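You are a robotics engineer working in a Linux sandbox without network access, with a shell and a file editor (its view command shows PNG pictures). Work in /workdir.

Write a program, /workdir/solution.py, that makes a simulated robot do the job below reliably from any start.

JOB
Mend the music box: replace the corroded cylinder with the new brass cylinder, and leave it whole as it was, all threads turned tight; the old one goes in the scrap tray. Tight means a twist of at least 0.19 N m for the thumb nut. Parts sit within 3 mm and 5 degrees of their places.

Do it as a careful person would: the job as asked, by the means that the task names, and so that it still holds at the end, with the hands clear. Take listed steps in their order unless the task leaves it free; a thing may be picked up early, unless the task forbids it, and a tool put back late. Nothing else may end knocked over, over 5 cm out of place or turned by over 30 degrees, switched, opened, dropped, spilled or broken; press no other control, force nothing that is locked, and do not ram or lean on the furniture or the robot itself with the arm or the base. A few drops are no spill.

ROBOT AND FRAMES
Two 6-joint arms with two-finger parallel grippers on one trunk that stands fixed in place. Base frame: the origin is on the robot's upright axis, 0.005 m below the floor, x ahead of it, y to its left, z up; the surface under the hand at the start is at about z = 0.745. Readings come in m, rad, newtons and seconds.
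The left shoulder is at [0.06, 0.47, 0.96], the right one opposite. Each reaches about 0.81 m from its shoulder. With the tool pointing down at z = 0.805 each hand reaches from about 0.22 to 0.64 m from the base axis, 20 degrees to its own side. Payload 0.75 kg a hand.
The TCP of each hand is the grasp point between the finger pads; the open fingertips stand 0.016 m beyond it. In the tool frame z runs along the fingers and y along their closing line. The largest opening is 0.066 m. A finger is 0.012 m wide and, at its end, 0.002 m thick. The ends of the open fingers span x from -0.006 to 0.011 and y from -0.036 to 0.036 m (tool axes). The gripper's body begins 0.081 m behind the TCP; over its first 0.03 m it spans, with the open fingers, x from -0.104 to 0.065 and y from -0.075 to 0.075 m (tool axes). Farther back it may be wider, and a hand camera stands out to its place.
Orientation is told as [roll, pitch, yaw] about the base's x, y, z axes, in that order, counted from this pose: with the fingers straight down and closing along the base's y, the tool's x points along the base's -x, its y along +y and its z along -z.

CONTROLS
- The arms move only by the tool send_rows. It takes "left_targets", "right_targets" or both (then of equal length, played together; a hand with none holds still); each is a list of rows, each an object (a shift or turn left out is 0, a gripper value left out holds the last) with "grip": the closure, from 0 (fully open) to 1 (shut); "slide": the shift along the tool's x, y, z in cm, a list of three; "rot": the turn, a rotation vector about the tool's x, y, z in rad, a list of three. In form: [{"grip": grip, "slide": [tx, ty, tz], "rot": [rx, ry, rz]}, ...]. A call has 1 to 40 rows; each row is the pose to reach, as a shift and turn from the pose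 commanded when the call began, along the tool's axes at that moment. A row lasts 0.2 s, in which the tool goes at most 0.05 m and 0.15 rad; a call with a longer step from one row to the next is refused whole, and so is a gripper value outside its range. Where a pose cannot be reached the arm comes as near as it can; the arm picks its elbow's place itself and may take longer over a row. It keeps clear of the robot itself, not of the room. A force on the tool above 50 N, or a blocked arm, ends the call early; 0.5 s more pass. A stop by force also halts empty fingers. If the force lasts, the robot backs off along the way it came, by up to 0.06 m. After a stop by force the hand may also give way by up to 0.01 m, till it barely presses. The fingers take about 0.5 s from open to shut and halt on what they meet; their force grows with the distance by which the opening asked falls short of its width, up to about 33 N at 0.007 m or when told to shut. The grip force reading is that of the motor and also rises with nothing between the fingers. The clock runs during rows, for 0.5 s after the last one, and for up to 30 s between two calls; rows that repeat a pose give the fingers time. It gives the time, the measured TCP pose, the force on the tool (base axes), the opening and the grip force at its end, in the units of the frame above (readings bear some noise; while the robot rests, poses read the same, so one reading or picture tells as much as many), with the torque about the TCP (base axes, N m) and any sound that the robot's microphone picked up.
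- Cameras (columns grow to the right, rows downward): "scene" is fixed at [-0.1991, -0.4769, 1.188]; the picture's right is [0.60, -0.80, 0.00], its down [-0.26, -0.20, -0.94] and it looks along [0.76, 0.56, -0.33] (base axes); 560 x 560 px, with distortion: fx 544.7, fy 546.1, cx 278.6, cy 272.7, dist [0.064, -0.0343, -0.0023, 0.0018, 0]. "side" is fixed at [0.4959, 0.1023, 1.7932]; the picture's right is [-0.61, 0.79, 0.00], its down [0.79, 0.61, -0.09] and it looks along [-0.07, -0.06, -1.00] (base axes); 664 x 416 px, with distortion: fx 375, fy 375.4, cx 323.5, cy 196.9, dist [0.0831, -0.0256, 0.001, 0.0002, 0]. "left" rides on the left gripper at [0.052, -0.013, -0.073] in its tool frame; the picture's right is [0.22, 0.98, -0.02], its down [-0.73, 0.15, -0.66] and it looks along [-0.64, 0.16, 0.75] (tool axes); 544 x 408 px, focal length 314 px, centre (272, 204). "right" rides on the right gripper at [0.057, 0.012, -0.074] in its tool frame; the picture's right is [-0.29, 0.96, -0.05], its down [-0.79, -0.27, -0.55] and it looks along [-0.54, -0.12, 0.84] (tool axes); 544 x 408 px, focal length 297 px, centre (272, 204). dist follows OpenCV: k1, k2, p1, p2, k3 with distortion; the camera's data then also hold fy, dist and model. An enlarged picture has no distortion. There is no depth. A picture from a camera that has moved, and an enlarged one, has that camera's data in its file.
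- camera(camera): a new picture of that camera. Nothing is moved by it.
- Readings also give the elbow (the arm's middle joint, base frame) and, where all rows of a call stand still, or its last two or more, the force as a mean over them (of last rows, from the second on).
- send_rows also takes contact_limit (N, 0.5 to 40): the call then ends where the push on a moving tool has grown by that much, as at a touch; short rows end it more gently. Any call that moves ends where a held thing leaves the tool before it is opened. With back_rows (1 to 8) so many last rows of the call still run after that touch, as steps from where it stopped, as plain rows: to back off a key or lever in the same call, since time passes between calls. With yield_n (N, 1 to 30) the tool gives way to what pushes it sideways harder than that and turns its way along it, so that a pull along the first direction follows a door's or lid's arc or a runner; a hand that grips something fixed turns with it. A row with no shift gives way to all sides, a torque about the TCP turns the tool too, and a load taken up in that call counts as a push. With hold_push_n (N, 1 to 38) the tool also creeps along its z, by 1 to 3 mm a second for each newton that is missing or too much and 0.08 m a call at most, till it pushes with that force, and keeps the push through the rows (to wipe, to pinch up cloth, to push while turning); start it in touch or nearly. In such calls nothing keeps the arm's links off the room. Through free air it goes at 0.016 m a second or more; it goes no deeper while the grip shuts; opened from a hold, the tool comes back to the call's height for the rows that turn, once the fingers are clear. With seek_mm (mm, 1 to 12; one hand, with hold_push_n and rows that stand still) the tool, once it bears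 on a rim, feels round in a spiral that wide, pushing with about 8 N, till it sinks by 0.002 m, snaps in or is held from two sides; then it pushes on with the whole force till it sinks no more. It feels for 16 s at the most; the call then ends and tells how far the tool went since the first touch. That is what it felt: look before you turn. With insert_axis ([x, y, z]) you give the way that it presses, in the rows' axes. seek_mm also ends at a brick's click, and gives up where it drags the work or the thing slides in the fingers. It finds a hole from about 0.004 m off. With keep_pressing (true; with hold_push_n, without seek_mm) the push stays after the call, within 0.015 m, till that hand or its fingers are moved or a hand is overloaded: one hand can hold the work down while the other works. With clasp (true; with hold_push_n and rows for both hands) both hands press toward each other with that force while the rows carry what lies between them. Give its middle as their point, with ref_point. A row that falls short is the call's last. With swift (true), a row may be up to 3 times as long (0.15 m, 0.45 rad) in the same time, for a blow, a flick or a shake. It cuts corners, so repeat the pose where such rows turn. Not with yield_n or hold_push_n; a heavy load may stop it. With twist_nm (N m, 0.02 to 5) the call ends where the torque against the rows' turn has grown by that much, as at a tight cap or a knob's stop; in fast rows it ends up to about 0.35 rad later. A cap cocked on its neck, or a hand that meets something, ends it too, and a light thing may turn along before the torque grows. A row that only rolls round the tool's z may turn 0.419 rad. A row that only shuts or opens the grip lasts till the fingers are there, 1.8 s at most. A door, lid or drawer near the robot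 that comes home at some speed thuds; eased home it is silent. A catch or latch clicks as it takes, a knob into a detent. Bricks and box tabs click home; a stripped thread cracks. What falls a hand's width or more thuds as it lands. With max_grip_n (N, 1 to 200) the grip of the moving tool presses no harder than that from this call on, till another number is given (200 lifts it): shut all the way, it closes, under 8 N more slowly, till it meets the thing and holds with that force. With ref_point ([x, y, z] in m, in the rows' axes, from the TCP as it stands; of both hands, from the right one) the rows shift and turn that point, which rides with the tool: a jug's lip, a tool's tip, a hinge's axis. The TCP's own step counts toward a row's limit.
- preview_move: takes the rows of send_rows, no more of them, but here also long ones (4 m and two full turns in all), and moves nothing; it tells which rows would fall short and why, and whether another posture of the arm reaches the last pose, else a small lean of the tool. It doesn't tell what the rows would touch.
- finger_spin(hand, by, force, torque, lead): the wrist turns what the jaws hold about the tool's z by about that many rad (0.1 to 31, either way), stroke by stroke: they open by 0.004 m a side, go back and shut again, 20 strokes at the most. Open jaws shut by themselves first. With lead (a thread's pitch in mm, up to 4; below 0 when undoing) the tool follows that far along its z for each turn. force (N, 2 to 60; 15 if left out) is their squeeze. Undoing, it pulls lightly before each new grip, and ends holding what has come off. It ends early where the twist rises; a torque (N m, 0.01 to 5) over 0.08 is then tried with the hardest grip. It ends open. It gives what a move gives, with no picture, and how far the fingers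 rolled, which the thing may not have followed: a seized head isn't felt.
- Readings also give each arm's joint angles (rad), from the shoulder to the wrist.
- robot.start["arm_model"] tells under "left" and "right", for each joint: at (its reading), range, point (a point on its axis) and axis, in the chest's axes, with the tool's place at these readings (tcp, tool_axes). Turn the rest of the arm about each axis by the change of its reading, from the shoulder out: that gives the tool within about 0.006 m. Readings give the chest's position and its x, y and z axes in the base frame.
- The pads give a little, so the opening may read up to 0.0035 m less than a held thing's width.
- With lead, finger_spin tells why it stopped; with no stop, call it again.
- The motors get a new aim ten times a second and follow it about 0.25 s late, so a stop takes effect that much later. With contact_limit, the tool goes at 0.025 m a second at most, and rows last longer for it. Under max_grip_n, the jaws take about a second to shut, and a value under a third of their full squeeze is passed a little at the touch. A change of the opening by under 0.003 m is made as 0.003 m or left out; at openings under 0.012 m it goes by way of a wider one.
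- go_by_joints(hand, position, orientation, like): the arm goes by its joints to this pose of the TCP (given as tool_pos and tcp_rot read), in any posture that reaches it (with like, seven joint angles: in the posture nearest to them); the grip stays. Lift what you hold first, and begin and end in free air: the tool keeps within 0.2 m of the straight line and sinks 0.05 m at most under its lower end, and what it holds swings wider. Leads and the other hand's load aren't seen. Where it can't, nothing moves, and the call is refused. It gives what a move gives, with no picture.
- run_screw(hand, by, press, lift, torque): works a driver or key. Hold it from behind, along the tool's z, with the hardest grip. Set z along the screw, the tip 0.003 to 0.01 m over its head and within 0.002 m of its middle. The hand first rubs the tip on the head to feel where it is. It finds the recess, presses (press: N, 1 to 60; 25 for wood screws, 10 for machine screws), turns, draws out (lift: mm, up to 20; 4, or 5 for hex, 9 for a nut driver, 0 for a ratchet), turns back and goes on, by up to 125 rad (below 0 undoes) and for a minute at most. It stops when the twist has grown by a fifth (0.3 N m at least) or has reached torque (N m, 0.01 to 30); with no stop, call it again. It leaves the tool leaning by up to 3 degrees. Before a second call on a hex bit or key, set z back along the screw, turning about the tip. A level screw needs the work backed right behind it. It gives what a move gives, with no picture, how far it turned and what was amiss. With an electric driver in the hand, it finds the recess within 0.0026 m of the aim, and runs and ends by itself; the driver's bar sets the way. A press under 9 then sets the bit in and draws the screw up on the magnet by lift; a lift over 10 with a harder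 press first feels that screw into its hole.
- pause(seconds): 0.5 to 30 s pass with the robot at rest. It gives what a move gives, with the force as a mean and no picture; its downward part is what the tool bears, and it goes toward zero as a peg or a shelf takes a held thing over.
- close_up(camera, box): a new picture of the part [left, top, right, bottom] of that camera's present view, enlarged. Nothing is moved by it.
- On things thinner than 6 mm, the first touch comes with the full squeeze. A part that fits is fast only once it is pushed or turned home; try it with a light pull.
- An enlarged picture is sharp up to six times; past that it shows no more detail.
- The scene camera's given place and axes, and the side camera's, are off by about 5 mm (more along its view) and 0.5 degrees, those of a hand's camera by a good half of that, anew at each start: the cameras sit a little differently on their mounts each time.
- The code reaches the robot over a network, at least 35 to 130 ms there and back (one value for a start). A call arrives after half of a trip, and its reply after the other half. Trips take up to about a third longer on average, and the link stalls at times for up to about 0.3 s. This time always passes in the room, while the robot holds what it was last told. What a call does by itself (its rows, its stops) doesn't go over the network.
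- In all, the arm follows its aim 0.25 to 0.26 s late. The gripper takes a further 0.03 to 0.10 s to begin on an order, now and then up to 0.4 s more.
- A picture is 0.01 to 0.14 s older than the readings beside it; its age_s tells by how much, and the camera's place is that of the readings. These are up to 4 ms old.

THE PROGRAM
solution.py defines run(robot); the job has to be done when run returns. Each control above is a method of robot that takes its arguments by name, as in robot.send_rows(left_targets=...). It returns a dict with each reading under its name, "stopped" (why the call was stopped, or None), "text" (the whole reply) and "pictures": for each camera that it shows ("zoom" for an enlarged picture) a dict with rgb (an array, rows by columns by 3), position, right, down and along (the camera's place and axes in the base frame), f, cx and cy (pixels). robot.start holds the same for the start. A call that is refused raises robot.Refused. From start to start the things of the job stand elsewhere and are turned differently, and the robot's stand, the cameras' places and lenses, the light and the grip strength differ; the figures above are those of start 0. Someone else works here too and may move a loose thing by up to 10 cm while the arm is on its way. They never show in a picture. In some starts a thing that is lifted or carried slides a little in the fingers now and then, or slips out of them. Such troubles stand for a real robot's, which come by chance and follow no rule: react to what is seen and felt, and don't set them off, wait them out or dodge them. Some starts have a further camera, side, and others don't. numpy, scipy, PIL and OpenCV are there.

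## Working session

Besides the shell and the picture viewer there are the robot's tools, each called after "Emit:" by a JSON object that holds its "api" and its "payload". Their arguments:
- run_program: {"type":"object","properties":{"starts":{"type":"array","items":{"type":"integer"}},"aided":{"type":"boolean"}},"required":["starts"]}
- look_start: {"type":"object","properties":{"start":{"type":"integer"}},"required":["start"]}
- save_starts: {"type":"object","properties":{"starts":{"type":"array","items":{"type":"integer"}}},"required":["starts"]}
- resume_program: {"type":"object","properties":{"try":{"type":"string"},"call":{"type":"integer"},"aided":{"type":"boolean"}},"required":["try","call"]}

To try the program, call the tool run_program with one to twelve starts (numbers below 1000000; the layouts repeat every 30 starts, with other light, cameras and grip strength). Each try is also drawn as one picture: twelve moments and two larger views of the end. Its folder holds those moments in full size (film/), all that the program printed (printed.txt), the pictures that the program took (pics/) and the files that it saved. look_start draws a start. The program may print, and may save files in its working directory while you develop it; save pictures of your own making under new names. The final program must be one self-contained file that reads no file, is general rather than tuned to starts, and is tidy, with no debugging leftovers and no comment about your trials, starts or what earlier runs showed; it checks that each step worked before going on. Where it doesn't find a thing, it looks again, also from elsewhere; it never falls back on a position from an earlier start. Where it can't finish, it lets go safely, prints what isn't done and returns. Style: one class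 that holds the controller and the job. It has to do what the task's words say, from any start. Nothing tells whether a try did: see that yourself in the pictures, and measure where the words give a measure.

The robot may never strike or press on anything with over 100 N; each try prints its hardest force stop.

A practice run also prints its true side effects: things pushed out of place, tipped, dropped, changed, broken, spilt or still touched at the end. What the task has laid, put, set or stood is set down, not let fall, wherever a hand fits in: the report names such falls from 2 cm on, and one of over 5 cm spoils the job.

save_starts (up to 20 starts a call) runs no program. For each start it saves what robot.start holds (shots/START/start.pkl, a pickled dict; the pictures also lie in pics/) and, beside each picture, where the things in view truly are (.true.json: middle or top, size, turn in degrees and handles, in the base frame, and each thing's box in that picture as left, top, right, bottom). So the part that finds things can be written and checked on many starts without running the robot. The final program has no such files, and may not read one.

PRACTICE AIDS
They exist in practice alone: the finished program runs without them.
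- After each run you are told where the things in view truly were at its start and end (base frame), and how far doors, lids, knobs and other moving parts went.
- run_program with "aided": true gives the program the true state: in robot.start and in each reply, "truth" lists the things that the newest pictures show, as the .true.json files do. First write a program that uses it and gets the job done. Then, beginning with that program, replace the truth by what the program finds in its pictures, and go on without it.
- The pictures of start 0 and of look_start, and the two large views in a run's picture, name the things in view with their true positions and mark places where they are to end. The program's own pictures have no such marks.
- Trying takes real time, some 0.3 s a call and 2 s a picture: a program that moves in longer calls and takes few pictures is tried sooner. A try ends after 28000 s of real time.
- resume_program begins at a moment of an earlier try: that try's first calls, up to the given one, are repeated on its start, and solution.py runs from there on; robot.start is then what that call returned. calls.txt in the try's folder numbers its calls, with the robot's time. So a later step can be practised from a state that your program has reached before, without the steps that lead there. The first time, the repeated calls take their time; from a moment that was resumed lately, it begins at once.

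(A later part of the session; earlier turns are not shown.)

View /workdir/v/a.png

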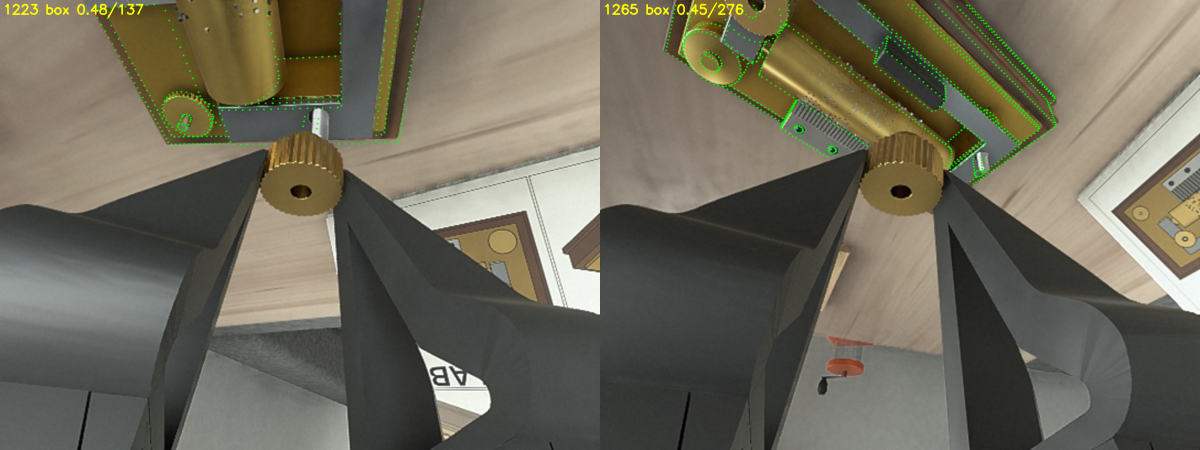

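```bash
cd /workdir && ls && wc -l src/*.py && cat mk.sh
```

```text
__pycache__
an1.py
an2.py
ba.py
cams.py
core.py
d1.py
d2.py
d3.py
d4.py
d5.py
d6.py
d7.py
d8.py
devlog.py
dr.py
e1.py
e10.py
e11.py
e12.py
e13.py
e14.py
e14a.py
e2.py
e3.py
e4.py
e5.py
e6.py
e7.py
e8.py
e9.py
ed.py
ev.sh
f1.py
f2.pkl
f2.py
f3.pkl
f3.py
f4.pkl
f4.py
fb.pkl
fb.py
g1.py
g2.py
g3.py
g4.py
g5.py
he.py
he2.py
inj.py
jl.py
kin.py
lay.py
lay2.py
ld.py
lib0.py
lib1.py
m1.py
m2.py
m3.py
mk.sh
mkres.py
mock.py
mock2.py
mod0.py
mont.py
ov.py
p1.py
p2.py
p3.py
pics
plot.py
reach.py
rect.py
res.py
runs
shots
sl.py
sl2.py
sl3.py
solution.py
src
src_016
src_ctx4
src_ctx6
src_ctx8a
start0
t1.py
t10.py
t2.py
t3.py
t4.py
t5.py
t6.py
t7.py
t8.py
t9.py
tbl.py
tc.py
tq.py
tri.py
tt.sh
tw.py
v
vis0.py
  272 src/a_geom.py
  387 src/b_vision.py
 1120 src/c_ctrl.py
 1779 total
#!/bin/bash
# mk.sh [extra files]: build solution.py (dev build: with extras + devlog)
cd /workdir; cat src/[a-z]_*.py > core.py
if [ $# -gt 0 ]; then cat core.py "$@" > solution.py; else cp core.py solution.py; fi
python3 -m py_compile solution.py
```

```bash
cd /workdir && sed -n 1,520p src/c_ctrl.py
```

```text
# ---------------------------------------------------------------- the robot at work

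Trouble = RuntimeError             # raised where a step doesn't work
FULL_OPENING = 0.066
TABLE_HEIGHT = 0.745               # roughly, until the cameras have measured it
EASY_STRETCH, LONG_STRETCH, FULL_STRETCH = 0.55, 0.575, 0.601     # shoulder to wrist
BODY_FRONT = 0.16                  # x up to which the robot's own body is in the way of a low hand
CRUISE = 0.17                      # height of the TCP over the table on the way
JOINTS = [0, 1, 3, 4, 5, 6]        # the third reading belongs to no joint
SAG = np.array([0, 0.04, 0.02, 0.1, 0.1, 0])
POSE_PLAY = np.array([0.3 * MM] * 3 + [0.004, 0.004, 0.002])
JOINT_EASE = np.array([0.008, 0.008, 0.008, 0.03, 0.03, 0.03])
SPINS = np.array([0, -1, 1, -2, 2, -3, 3, -4, 4, -5, 5, 6]) * np.pi / 6
SNUG, ENOUGH, TIGHT = 0.14, 0.25, 0.33     # N m on a nut: it bears, it is surely tight, the aim

GRID_STEP, GRID_SHAPE = 0.01, (70, 130)
TABLE_GRID = lattice(*map(range, GRID_SHAPE)) * GRID_STEP + [0.12, -0.645]

# The estimate: for each arm nine flaws and the tool's play, then the box's x, y, z, yaw and scale.
ARM_DOUBT = [0.012, 0.02, 0.03, 0.03, 0.04, 0.03, 0.03, 0.05, 0.05] + [0.6 * MM] * 3
BOX_STATE, SCALE = slice(24, 28), 28
BOX_SLIDE = np.array([1, 1, 0, 13])        # what a slide of the box does to its state, for each metre


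def density(cells, blur):
    """The share of marked cells round each cell of the table's grid."""
    return cv2.GaussianBlur(np.float32(cells).reshape(GRID_SHAPE), (0, 0), blur / GRID_STEP).ravel()


def inset(cells):
    """How far each cell of the table's grid lies inside the marked ones."""
    return distance_transform_edt(np.pad(cells.reshape(GRID_SHAPE), 1), GRID_STEP)[1:-1, 1:-1]


def under(points, field):
    """The values of a field on the table's grid under these points."""
    cells = np.moveaxis(points[..., :2] - TABLE_GRID[0], -1, 0) / GRID_STEP
    return map_coordinates(np.float32(field).reshape(GRID_SHAPE), cells, order=1)


class MusicBoxRepair:
    def __init__(self, robot):
        self.robot = robot
        self.readings = robot.start
        self.left, self.right = self.arms = [self.make_arm("left", 1, 0), self.make_arm("right", -1, 12)]
        self.estimate = np.r_[np.zeros(24), 0, 0, TABLE_HEIGHT, 0, 1]
        self.covariance = np.diag(np.square(ARM_DOUBT * 2 + [0.1, 0.1, 0.02, 1, 0.05]))
        self.old = self.make_thing("corroded cylinder", cylinder(VERDIGRIS), CYLINDER_KIND, CYLINDER_SEAT)
        self.new = self.make_thing("brass cylinder", cylinder(BRASS), CYLINDER_KIND, CYLINDER_SEAT)
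        self.bridge = self.make_thing("bridge", BRIDGE, BRIDGE_KIND, BRIDGE_SEAT)
        self.nuts = [self.make_thing(f"{which} thumb nut", NUT, NUT_KIND, seat)
                     for which, seat in zip(("left", "right"), NUT_SEATS)]
        self.tray = self.make_thing("scrap tray", tray(210, 110), TRAY_KIND)
        self.cylinders = [self.old, self.new]
        self.things = [self.old, self.new, self.bridge, *self.nuts, self.tray]
        for part in (self.old, self.bridge, *self.nuts):
            part.seated, part.pose = True, np.eye(4)
        self.palette = tones(COLOURS)
        self.holder = None
        self.bare = self.pale = np.zeros(len(TABLE_GRID), bool)
        self.box_found = self.troubled = False
        self.chance = np.random.default_rng(0)

    def make_arm(self, name, side, first):
        start = self.robot.start
        model = start["arm_model"][name]
        chest = pose(np.array(start["chest axes"]).T, start["chest position"])
        points, axes = apply(chest, model["point"])[JOINTS], np.array(model["axis"])[JOINTS] @ chest[:3, :3].T
        tool = chest @ pose(Rotation.from_matrix(np.array(model["tool_axes"]).T).as_matrix(), model["tcp"])
        arm = SimpleNamespace(name=name, side=side, points=points, axes=axes / norm(axes, axis=1)[:, None],
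                              zero=np.array(model["at"])[JOINTS], limits=np.array(model["range"])[JOINTS],
                              tool=tool, shoulder=points[1], hand_length=norm(tool[:3, 3] - points[4]),
                              flaws=slice(first, first + 9), play=slice(first + 9, first + 12),
                              load=None, held_width=0, parked=False, calibrated=False)
        arm.command = self.read_pose(arm)
        arm.mount = inv(arm.command) @ camera_pose(start["pictures"][name])
        return arm

    @staticmethod
    def make_thing(name, model, kind, seat=None):
        """A thing's pose counts from the tool that holds it, else from its seat, else from the base."""
        return SimpleNamespace(name=name, model=model, seat=seat, **kind,
                               pose=None, seated=False, tight=False, lost_at=None, vain_hunts=0)

    # ------------------------------------------------------------ what is known

    @property
    def scale(self):
        return self.estimate[SCALE]

    @property
    def table(self):
        return self.estimate[BOX_STATE][2]

    def box_pose(self, estimate=None):
        *place, yaw = (self.estimate if estimate is None else estimate)[BOX_STATE]
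        return pose(turn(Z * yaw), place)

    def seat_pose(self, part):
        return self.box_pose() @ shift(np.array(part.seat) * self.scale * MM)

    def bearer(self, thing):
        return next((arm for arm in self.arms if arm.load is thing), None)

    def frame(self, thing):
        if self.bearer(thing):
            return self.tool_pose(self.bearer(thing))
        return self.seat_pose(thing) if thing.seated else np.eye(4)

    def where(self, thing):
        return self.frame(thing) @ thing.pose

    def reassign(self, part, arm=None, seated=False):
        """Note that a part is now in this arm's hand, or in its seat, or loose."""
        place = self.where(part)
        for each in self.arms:
            each.load = part if each is arm else None
        part.seated = seated
        part.pose = inv(self.frame(part)) @ place

    def forget(self, thing):
        """Note that a thing has to be found anew, starting from where it last was."""
        thing.lost_at = self.where(thing)
        for arm in self.arms:
            arm.load = None if arm.load is thing else arm.load
        thing.pose, thing.seated = None, False

    def misfit(self, part):
        """How far the ends of a part are from their places in its seat; sideways counts most."""
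        ends = np.outer((0, 0.02), Z) if part in self.nuts else np.outer(SIDES, 0.07 * X)
        if part is self.bridge:
            ends = np.r_[ends, [0.04 * Y]]
        offsets = apply(inv(self.seat_pose(part)) @ self.where(part), ends) - ends
        return norm(offsets * [1, 1, 0.7], axis=1).max()

    def solids(self, thing):
        return sized(thing.model, 1 if thing is self.tray else self.scale)

    def box_solids(self, without=None):
        return np.concatenate([sized(BOX, self.scale)] + [
            sized(part.model, self.scale, part.seat + part.play * part.pose[:3, 3] / self.scale / MM)
            for part in self.things if part.seated and part is not without])

    def surroundings(self, without=None):
        """Solids and pose of the box and of all else that is known to stand on the table."""
        found = [(self.box_solids(without), self.box_pose())]
        for thing in self.things:
            if not (thing is without or thing.pose is None or thing.seated or self.bearer(thing)):
                found.append((self.solids(thing), thing.pose))
        if self.holder is not None and (without is not self.new or self.bearer(self.new)):
            found.append((sized(HOLDER, self.scale), self.holder))
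        return found

    def nearest_arm(self, place):
        return min(self.arms, key=lambda arm: norm(place[:3, 3] - arm.shoulder))

    def reading(self, arm, name):
        return np.array(self.readings[f"{arm.name}_{name}"])

    def angles(self, arm):
        return self.reading(arm, "joint angles")[JOINTS]

    def opening(self, arm):
        return float(self.reading(arm, "gripper_width"))

    def read_pose(self, arm):
        rotation = Rotation.from_euler("xyz", self.reading(arm, "tcp_rot")).as_matrix()
        return pose(rotation @ POINTING_DOWN, self.reading(arm, "tool_pos"))

    def tool_pose(self, arm, estimate=None):
        """Where the tool truly is."""
        estimate, angles = self.estimate if estimate is None else estimate, self.angles(arm)
        bent = forward(arm, angles + joint_errors(arm, angles, estimate[arm.flaws]))[0]
        return shift(estimate[arm.play]) @ bent @ inv(forward(arm, angles)[0]) @ self.read_pose(arm)

    def height(self, arm):
        return self.tool_pose(arm)[2, 3]

    def motor_angles(self, arm, goal):
        """What the joints read when the tool truly is at the goal."""
        angles = inverse(arm, shift(-self.estimate[arm.play]) @ reachable(arm, goal, FULL_STRETCH - 3 * MM))
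        return angles - joint_errors(arm, angles, self.estimate[arm.flaws])

    # ------------------------------------------------------------ moving

    def send(self, arm, commands, opening=None, rows_each=1):
        """Play commanded poses, in as many rows as their steps need."""
        path = []
        for start, end in zip([arm.command] + commands, commands):
            step = gap(start, end)
            count = int(np.ceil(max(rows_each, norm(step[:3]) / 0.045, norm(step[3:]) / 0.145)))
            path += [moved(start, step * (row + 1) / count) for row in range(count)]
        jaws = {} if opening is None else {"grip": float(np.clip(1 - opening / FULL_OPENING, 0, 1))}
        for first in range(0, len(path), 20):
            steps = [gap(np.eye(4), inv(arm.command) @ command) for command in path[first:first + 20]]
            rows = [{"slide": (100 * step[:3]).tolist(), "rot": step[3:].tolist(), **jaws} for step in steps]
            self.readings = self.robot.send_rows(**{f"{arm.name}_targets": rows})
            arm.command, arm.parked = path[:first + 20][-1], False
            if self.readings["stopped"] or "out of reach" in self.readings["text"]:
                arm.command = self.read_pose(arm)
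                raise Trouble(self.readings["stopped"] or f"the {arm.name} arm can't reach")

    def go_by_joints(self, arm, command):
        like = np.insert(inverse(arm, command), 2, 0)
        self.readings = self.robot.go_by_joints(
            hand=arm.name, position=command[:3, 3].tolist(), like=like.tolist(),
            orientation=Rotation.from_matrix(command[:3, :3] @ POINTING_DOWN).as_euler("xyz").tolist())
        arm.command = command

    def park(self, arm):
        if not arm.parked:
            self.climb(arm)
            self.go_by_joints(arm, pose(POINTING_DOWN, arm.shoulder + [0.27, 0.05 * arm.side, 0.1]))
            arm.parked = True

    @staticmethod
    def leads(arm, angles):
        """How far a joint's aim has to lead it against its weight, and against its friction."""
        weight = SAG * levers(arm, angles)
        return weight, 0.003 + 0.55 * abs(weight)

    def follow(self, arm, path, opening=None):
        """Go through true poses, one a row, with the aims leading as the joints need."""
        commands, before, way = [], self.angles(arm), 0
        for goal in path:
            angles = self.motor_angles(arm, goal)
            weight, friction = self.leads(arm, angles)
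            before, way = angles, np.clip(way + (angles - before) / 0.002, -1, 1)
            commands.append(reachable(arm, forward(arm, angles + weight + way * friction)[0], FULL_STRETCH))
        self.send(arm, commands, opening)

    def travel(self, arm, goal, pace=0.03, opening=None):
        """Go to a true pose on a straight line, turning the way that the joints allow."""
        here, count = self.tool_pose(arm), 3
        start, end = inverse(arm, here), inverse(arm, reachable(arm, goal, FULL_STRETCH))
        while True:
            shares = np.linspace(0, 1, count + 1)
            path = [reachable(arm, pose(forward(arm, start + share * (end - start))[0][:3, :3],
                                        (1 - share) * here[:3, 3] + share * goal[:3, 3]), FULL_STRETCH)
                    for share in shares - np.sin(2 * np.pi * shares) / 10]
            steps = np.array([gap(a, b) for a, b in zip(path, path[1:])])
            haste = max(norm(steps[:, :3], axis=1).max() / pace, norm(steps[:, 3:], axis=1).max() / 0.12)
            if haste <= 1:
                return self.follow(arm, path[1:], opening)
            count = int(np.ceil(count * haste))

    def climb(self, arm):
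        lack = self.table + CRUISE - self.height(arm)
        if lack > 0.015:
            self.travel(arm, shift(Z * lack) @ self.tool_pose(arm), 0.015)

    def fly(self, arm, goal, opening=None, alone=True):
        """Go to a goal over the top of everything, with the other arm out of the way."""
        if alone:
            self.park(self.left if arm is self.right else self.right)
        self.climb(arm)
        drop = max(0, self.table + CRUISE - goal[2, 3])
        self.travel(arm, reachable(arm, shift(Z * drop) @ goal, LONG_STRETCH), opening=opening)
        self.travel(arm, goal, 0.015)

    def grip(self, arm, opening):
        self.send(arm, [arm.command], opening)

    def nudge(self, arm, error, rows=2):
        """Take out a small error of the tool's pose, mostly with the wrist, which sticks least.

        Each joint's aim keeps the lead that it has built up against friction while the joint
        is to go on that way, and drops it otherwise, so that the arm does not creep afterwards.
        """
        angles = self.angles(arm)
        slope = forward(arm, angles)[1] / POSE_PLAY[:, None]
        lack = np.linalg.solve(slope.T @ slope + np.diag(JOINT_EASE ** -2), slope.T @ (error / POSE_PLAY))
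        weight, friction = self.leads(arm, angles)
        lead, way = inverse(arm, arm.command) - angles - weight, np.sign(lack)
        lead = np.where(abs(lack) > 0.0012, lack + way * np.clip(way * lead, 0.6 * friction, friction + 0.025),
                        np.clip(lead, -0.4 * friction, 0.4 * friction))
        self.send(arm, [reachable(arm, forward(arm, angles + weight + lead)[0], FULL_STRETCH)], rows_each=rows)

    def relax(self, arm):
        self.nudge(arm, np.zeros(6), rows=1)

    def settle(self, arm, goal, tolerance=0.7 * MM):
        """Close in on a nearby goal."""
        for n in range(20):
            error = gap(self.tool_pose(arm), goal)
            if n == 0: first = error.copy()  # DBG
            patience = 1 + n / 12
            error[2:] *= abs(error[2:]) / patience > [1.3 * MM, 0.012, 0.012, 0.007]
            if norm(error[:2]) / patience < tolerance and not error[2:].any():
                break
            self.nudge(arm, 0.8 * error)
        print('   settle', n, F(first), '->', F(gap(self.tool_pose(arm), goal)))  # DBG

    def lower(self, arm, goal, stride=2.5 * MM):
        """Feel the way down to a goal.  Tells whether something bore the hand up before."""
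        held = -4 * MM
        for _ in range(60):
            error = gap(self.tool_pose(arm), goal)
            if error[2] > -0.7 * MM:
                return False
            before, asked = self.height(arm), min(stride, max(-error[2], 1.5 * MM))
            self.nudge(arm, np.r_[0.7 * error[:2], -asked, 0.4 * error[3:]])
            sunk = before - self.height(arm)
            held = held + asked - sunk if sunk < 0.6 * asked else 0
            print('      lower', F(gap(self.tool_pose(arm), goal)), 'held %.1f' % (held / MM), self.reading(arm, 'contact_force'))  # DBG
            if held > (3 * MM if self.reading(arm, "contact_force")[2] > 8 else 8 * MM):
                break
        return True

    # ------------------------------------------------------------ looking

    def look(self, arm):
        picture = self.robot.camera(camera=arm.name)["pictures"][arm.name]
        view = make_view(picture, arm.mount, self.opening(arm), self.palette)
        view.arm, view.place = arm, self.to_camera(arm)
        return view

    def to_camera(self, arm, estimate=None):
        return inv(self.tool_pose(arm, estimate) @ arm.mount)

    def calibrate_camera(self, arm):
        self.fly(arm, pinch(arm.shoulder * [1, 0.45, 1] + [0.3, self.chance.uniform(-0.05, 0.05), 0], 0, 0))
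        views = []
        for opening in (0.018, 0.04, FULL_OPENING):
            self.grip(arm, opening)
            views.append(self.look(arm))
        mount, quality = calibrate_mount(views, arm.mount)
        print('mount', arm.name, mount[:3, 3], quality)  # DBG
        if quality < 0.4:
            raise Trouble(f"the {arm.name} camera doesn't see its fingers")
        arm.mount, arm.calibrated = mount, True

    def learn(self, arm, match, slack):
        """Kalman update from a sight of the box.  Tells whether the sight is to be believed.

        The box may have slid by slack.  That it has been moved outright takes a clear sight.
        """
        def surprise(estimate):
            seen = pose(match.place[:3, :3], match.place[:3, 3] * estimate[SCALE] / self.scale)
            return gap(np.eye(4), inv(self.to_camera(arm, estimate) @ self.box_pose(estimate)) @ seen)

        self.estimate[arm.play] = self.covariance[arm.play, :] = self.covariance[:, arm.play] = 0
        self.covariance[arm.play, arm.play] = np.diag(np.square(ARM_DOUBT[9:]))
        error = surprise(self.estimate)
        slope = np.array([error - surprise(self.estimate + nudge) for nudge in 1e-5 * np.eye(29)]).T / 1e-5
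        wobble = 0.005 * np.c_[np.cross(inv(arm.mount @ match.place)[:3, 3], np.eye(3)), np.eye(3)]
        for slide in (slack, 0.1):
            self.covariance[BOX_STATE, BOX_STATE] += np.diag(np.square(slide * BOX_SLIDE))
            spread = slope @ self.covariance @ slope.T + wobble.T @ wobble + inv(match.firmness + np.eye(6))
            if error @ inv(spread) @ error < 50:
                break
            if match.share < 0.5:
                return False
        gain = self.covariance @ slope.T @ inv(spread)
        self.estimate = self.estimate + gain @ error
        self.covariance = self.covariance - gain @ spread @ gain.T
        print('   learn', arm.name, 'q %.2f n %d' % (match.share, match.amount), F(error), 'chi %.1f' % np.sqrt(error @ inv(spread) @ error), self.estimate[24:].round(4), 'JUMP' * (slide > 0.05))  # DBG
        return True

    def show_others(self, view, thing=None):
        """Tell the view what else stands round a thing, or round the box if none is given."""
        others = self.surroundings(thing)[0 if thing else 1:]
        others += [(self.solids(arm.load), self.where(arm.load)) for arm in self.arms
                   if arm.load and arm.load is not thing]
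        view.blockers = [(solids, view.place @ place) for solids, place in others]

    def see_box(self, view, slack=3 * MM):
        self.show_others(view)
        solids, guess = self.box_solids(), view.place @ self.box_pose()
        match = best_match(view, solids, guess, [0.015] * 3 + [0.05, 0.05, 0.08], wide=not slack)
        dump(view, 'box', solids, guess, match)  # DBG
        if match.share < 0.36 or match.amount < 25 or not self.learn(view.arm, match, slack):
            print('   BOX LOST q %.2f n %d' % (match.share, match.amount))  # DBG
            self.box_found = False
            raise Trouble("the music box isn't where it was")
        view.place = self.to_camera(view.arm)

    def see(self, view, thing, doubt, wide=False, least=0.33):
        """Measure a thing near where it is believed to be.  Tells whether it is there."""
        self.show_others(view, thing)
        frame, solids = view.place @ self.frame(thing), self.solids(thing)
        if thing in self.cylinders:
            doubt = [*doubt[:3], 0.001, *doubt[4:]]
        match = best_match(view, solids, frame @ thing.pose, doubt, wide)
        dump(view, thing.name, solids, frame @ thing.pose, match)  # DBG
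        print('   see', thing.name, 'q %.2f n %d' % (match.share, match.amount), F(gap(np.eye(4), inv(frame @ thing.pose) @ match.place)))  # DBG
        if match.share < least or match.amount < 6:
            return False
        thing.pose = inv(frame) @ match.place
        return True

    def overlook(self, arm, centre, distance, spin, lean=0.2):
        """A view of a place from this far, in the half of the picture that the fingers leave free.

        spin counts from the way out from the shoulder.  It and the lean give way to the body and the leaflet.
        """
        def hindrance(goal):
            hand = apply(goal, HAND)
            return max(0, BODY_FRONT - hand[:, 0].min()) + max(0, 0.24 - stretch(arm, goal)) + self.on_paper(hand)

        point, spin = arm.mount[:3, 3] + distance * np.array([-0.36, 0, 0.93]), spin + heading(centre - arm.shoulder)
        goals = [reachable(arm, pinch(centre, spin + aside, lean + more, point), LONG_STRETCH, centre)
                 for aside in (0, -0.3, 0.3, -0.6, 0.6) for more in (0, 0.3, -0.25)]
        self.fly(arm, min(goals, key=hindrance), None if arm.load else FULL_OPENING)
        return self.look(arm)

    def look_round(self, centre, distance):
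        """Views of a place from two sides."""
        arm, aside = self.nearest_arm(shift(centre)), self.chance.uniform(-0.2, 0.2)
        return [self.overlook(arm, centre, distance, aside + 0.8 * side, 0.1) for side in SIDES]

    def survey(self):
        """Views of the whole table from high up, each time from slightly other places."""
        views = []
        for arm in self.arms:
            for out, lean in [(0.33, 0.12), (0.2, 0.38), (0.04, 0.2)] + self.chance.uniform(-0.04, 0.04, (3, 2)):
                self.fly(arm, pinch([0.23 + 0.2 * lean, out * arm.side, arm.shoulder[2] + 0.12], 0, lean),
                         None if arm.load else FULL_OPENING)
                views.append(self.look(arm))
        return views

    def ground(self):
        """The height of what a falling part would come to lie on, at each cell of the table's grid."""
        eye, heights = np.array([0.45, 0, self.table + 50]), 0
        rays = np.c_[TABLE_GRID, np.full(len(TABLE_GRID), self.table)] - eye
        for solids, place in self.surroundings():
            heights = np.maximum(heights, 50 - 50 * cast(solids, apply(inv(place), eye), rays @ place[:3, :3])[0])
        return self.table + cv2.dilate(heights.reshape(GRID_SHAPE), None).ravel()

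    def sightings(self, views, cells, thing=None):
        """Search cells of the table's grid for a thing, or for the box if none is given: poses, likeliest first."""
        fallen = thing not in (None, self.tray) and thing.lost_at is not None
        solids, ways = (self.solids(thing), thing.postures) if thing else (self.box_solids(), BOX_POSTURES)
        shapes = [(solids, turns) for turns in (ways if fallen else ways[:1])]
        if thing is self.new:
            shapes.append((np.r_[solids, sized(HOLDER, self.scale)], ways[0]))
        if thing in (None, self.tray):
            cells = cells & (lattice(*map(range, GRID_SHAPE)) % 2 == 0).all(1)
        trials, found, ground = [], [], self.ground()[cells] if fallen else self.table
        for solids, turns in shapes * bool(cells.any()):
            places = np.repeat(turns[:, None], cells.sum(), 1)
            places[..., :2, 3] = TABLE_GRID[cells] - turns[:, None, :2, :3] @ middle(solids)
            places[..., 2, 3] = ground - lowest(solids, turns[0, 2, :3])
            trials.append((solids, places))
        for view in views:
            self.show_others(view, thing)
            found += search(view, trials, 0.3 if fallen else 0.03)
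        found.sort(key=lambda each: -each[0])
        print('   sightings', ' '.join('%.2f%s' % (m, (p[:3, 3] / MM).round()) for m, p in found[:4]))  # DBG
        return [place for worth, place in found if worth > 0.25]

    def find_box(self):
        """Find the box and look at it from three sides with each hand, which also shows the arms' errors."""
        for place in self.sightings(self.survey(), TABLE_GRID[:, 0] > 0.2)[:1]:
            self.estimate[BOX_STATE] = [*place[:2, 3], self.table, heading(place[:3, 0])]
            self.covariance[BOX_STATE, BOX_STATE] += np.diag(np.square(0.1 * BOX_SLIDE))
            for arm in self.arms[::-1]:
                for distance, spin in ((0.26, 0), (0.2, -0.7), (0.2, 0.7)):
                    view = self.overlook(arm, apply(self.box_pose(), 0.06 * Z), distance, spin)
                    self.see_box(view, slack=0)
                    seen = table_tone(view, self.box_solids(), view.place @ self.box_pose())
                    self.palette[TABLE] += (seen - self.palette[TABLE]) / 2
                    print('   tone', seen)  # DBG
            self.box_found = True
            return
        raise Trouble("the music box isn't to be found")

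    def size_tray(self, view, doubt):
        """Of the shapes that the tray may have, keep what fits best."""
        self.show_others(view, self.tray)
        self.tray.model = max((tray(210, width) for width in range(98, 128, 6)), key=lambda model: best_match(
            view, sized(model, 1), view.place @ self.tray.pose, doubt, True).share)

    def inspect(self, thing, arm):
        """Look at a thing from above, with its length across the picture.  Tells whether it is there."""
        place, (low, high) = self.where(thing), bounds(self.solids(thing))
        arm, centre = arm or self.nearest_arm(place), apply(place, (low + high) / 2)
        spin = self.chance.uniform(-0.2, 0.2)
        if thing not in self.nuts:
            spin += wrap(heading(place[:3, 0]) + np.pi / 2 - heading(centre - arm.shoulder), np.pi)
        view = self.overlook(arm, centre, max(0.16, 1.15 * (high - low)[0]), spin, 0.25 * (thing in self.nuts))
        if thing.seated:
            self.see_box(view)
            return self.see(view, thing, [3 * MM] * 3 + [0.03] * 3, wide=True)
        doubt = [0.012, 0.012, 0.008, 0.015, 0.015, 0.08]
        if thing is self.tray:
            self.size_tray(view, doubt)
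        if not self.see(view, thing, doubt, wide=True, least=0.4):
            return False
        if thing in self.nuts and bore_shows(view, self.solids(thing), view.place @ thing.pose) < 0.7:
            print('!  no bore')  # DBG
            return False
        if thing is self.tray:
            eye = inv(view.place)[:3, 3]
            thing.pose = levelled(thing.pose)
            thing.pose[:3, 3] = eye + (thing.pose[:3, 3] - eye) * (self.table - eye[2]) / (thing.pose[2, 3] - eye[2])
        elif self.misfit(thing) < 6 * MM:
            self.reassign(thing, seated=True)
        elif thing is self.new and (self.holder is None or abs(thing.pose[2, 3] - self.table - 0.034) < 5 * MM):
            self.holder = levelled(thing.pose)
        return True

    def make_out(self, part, centre):
        """Look from two sides at where a fallen part seems to be.  Gives its pose if it is there."""
        solids, is_nut = self.solids(part), part in self.nuts
        views = self.look_round(centre, 0.18 if is_nut else 0.23)
        places = self.sightings(views, norm(TABLE_GRID - centre[:2], axis=1) < 0.03, part)
        worth, place = cross_check(views, solids, distinct(solids, places, 0.01, 0.3)[:20], is_nut)
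        for _ in range(2 * is_nut):
            head = solids[1, :3]
            places = shift(apply(place, head)) @ np.concatenate(part.postures) @ shift(-head)
            worth, place = cross_check(views, solids, [place, *places], is_nut)
        print('!  make out', part.name[:5], '%.2f' % worth, F(gap(np.eye(4), place)))  # DBG
        buried = is_nut and self.room(apply(place, [middle(solids)]) + 9 * MM * Z)[0] < 2 * MM
        if buried or worth < max(0.6, 0.95 - 0.12 * part.vain_hunts):
            return None
        if part in self.cylinders:
            return rolled_level(place @ pose(turn(Z * np.pi * (place[:3, 0] @ part.lost_at[:3, 0] < 0))))
```

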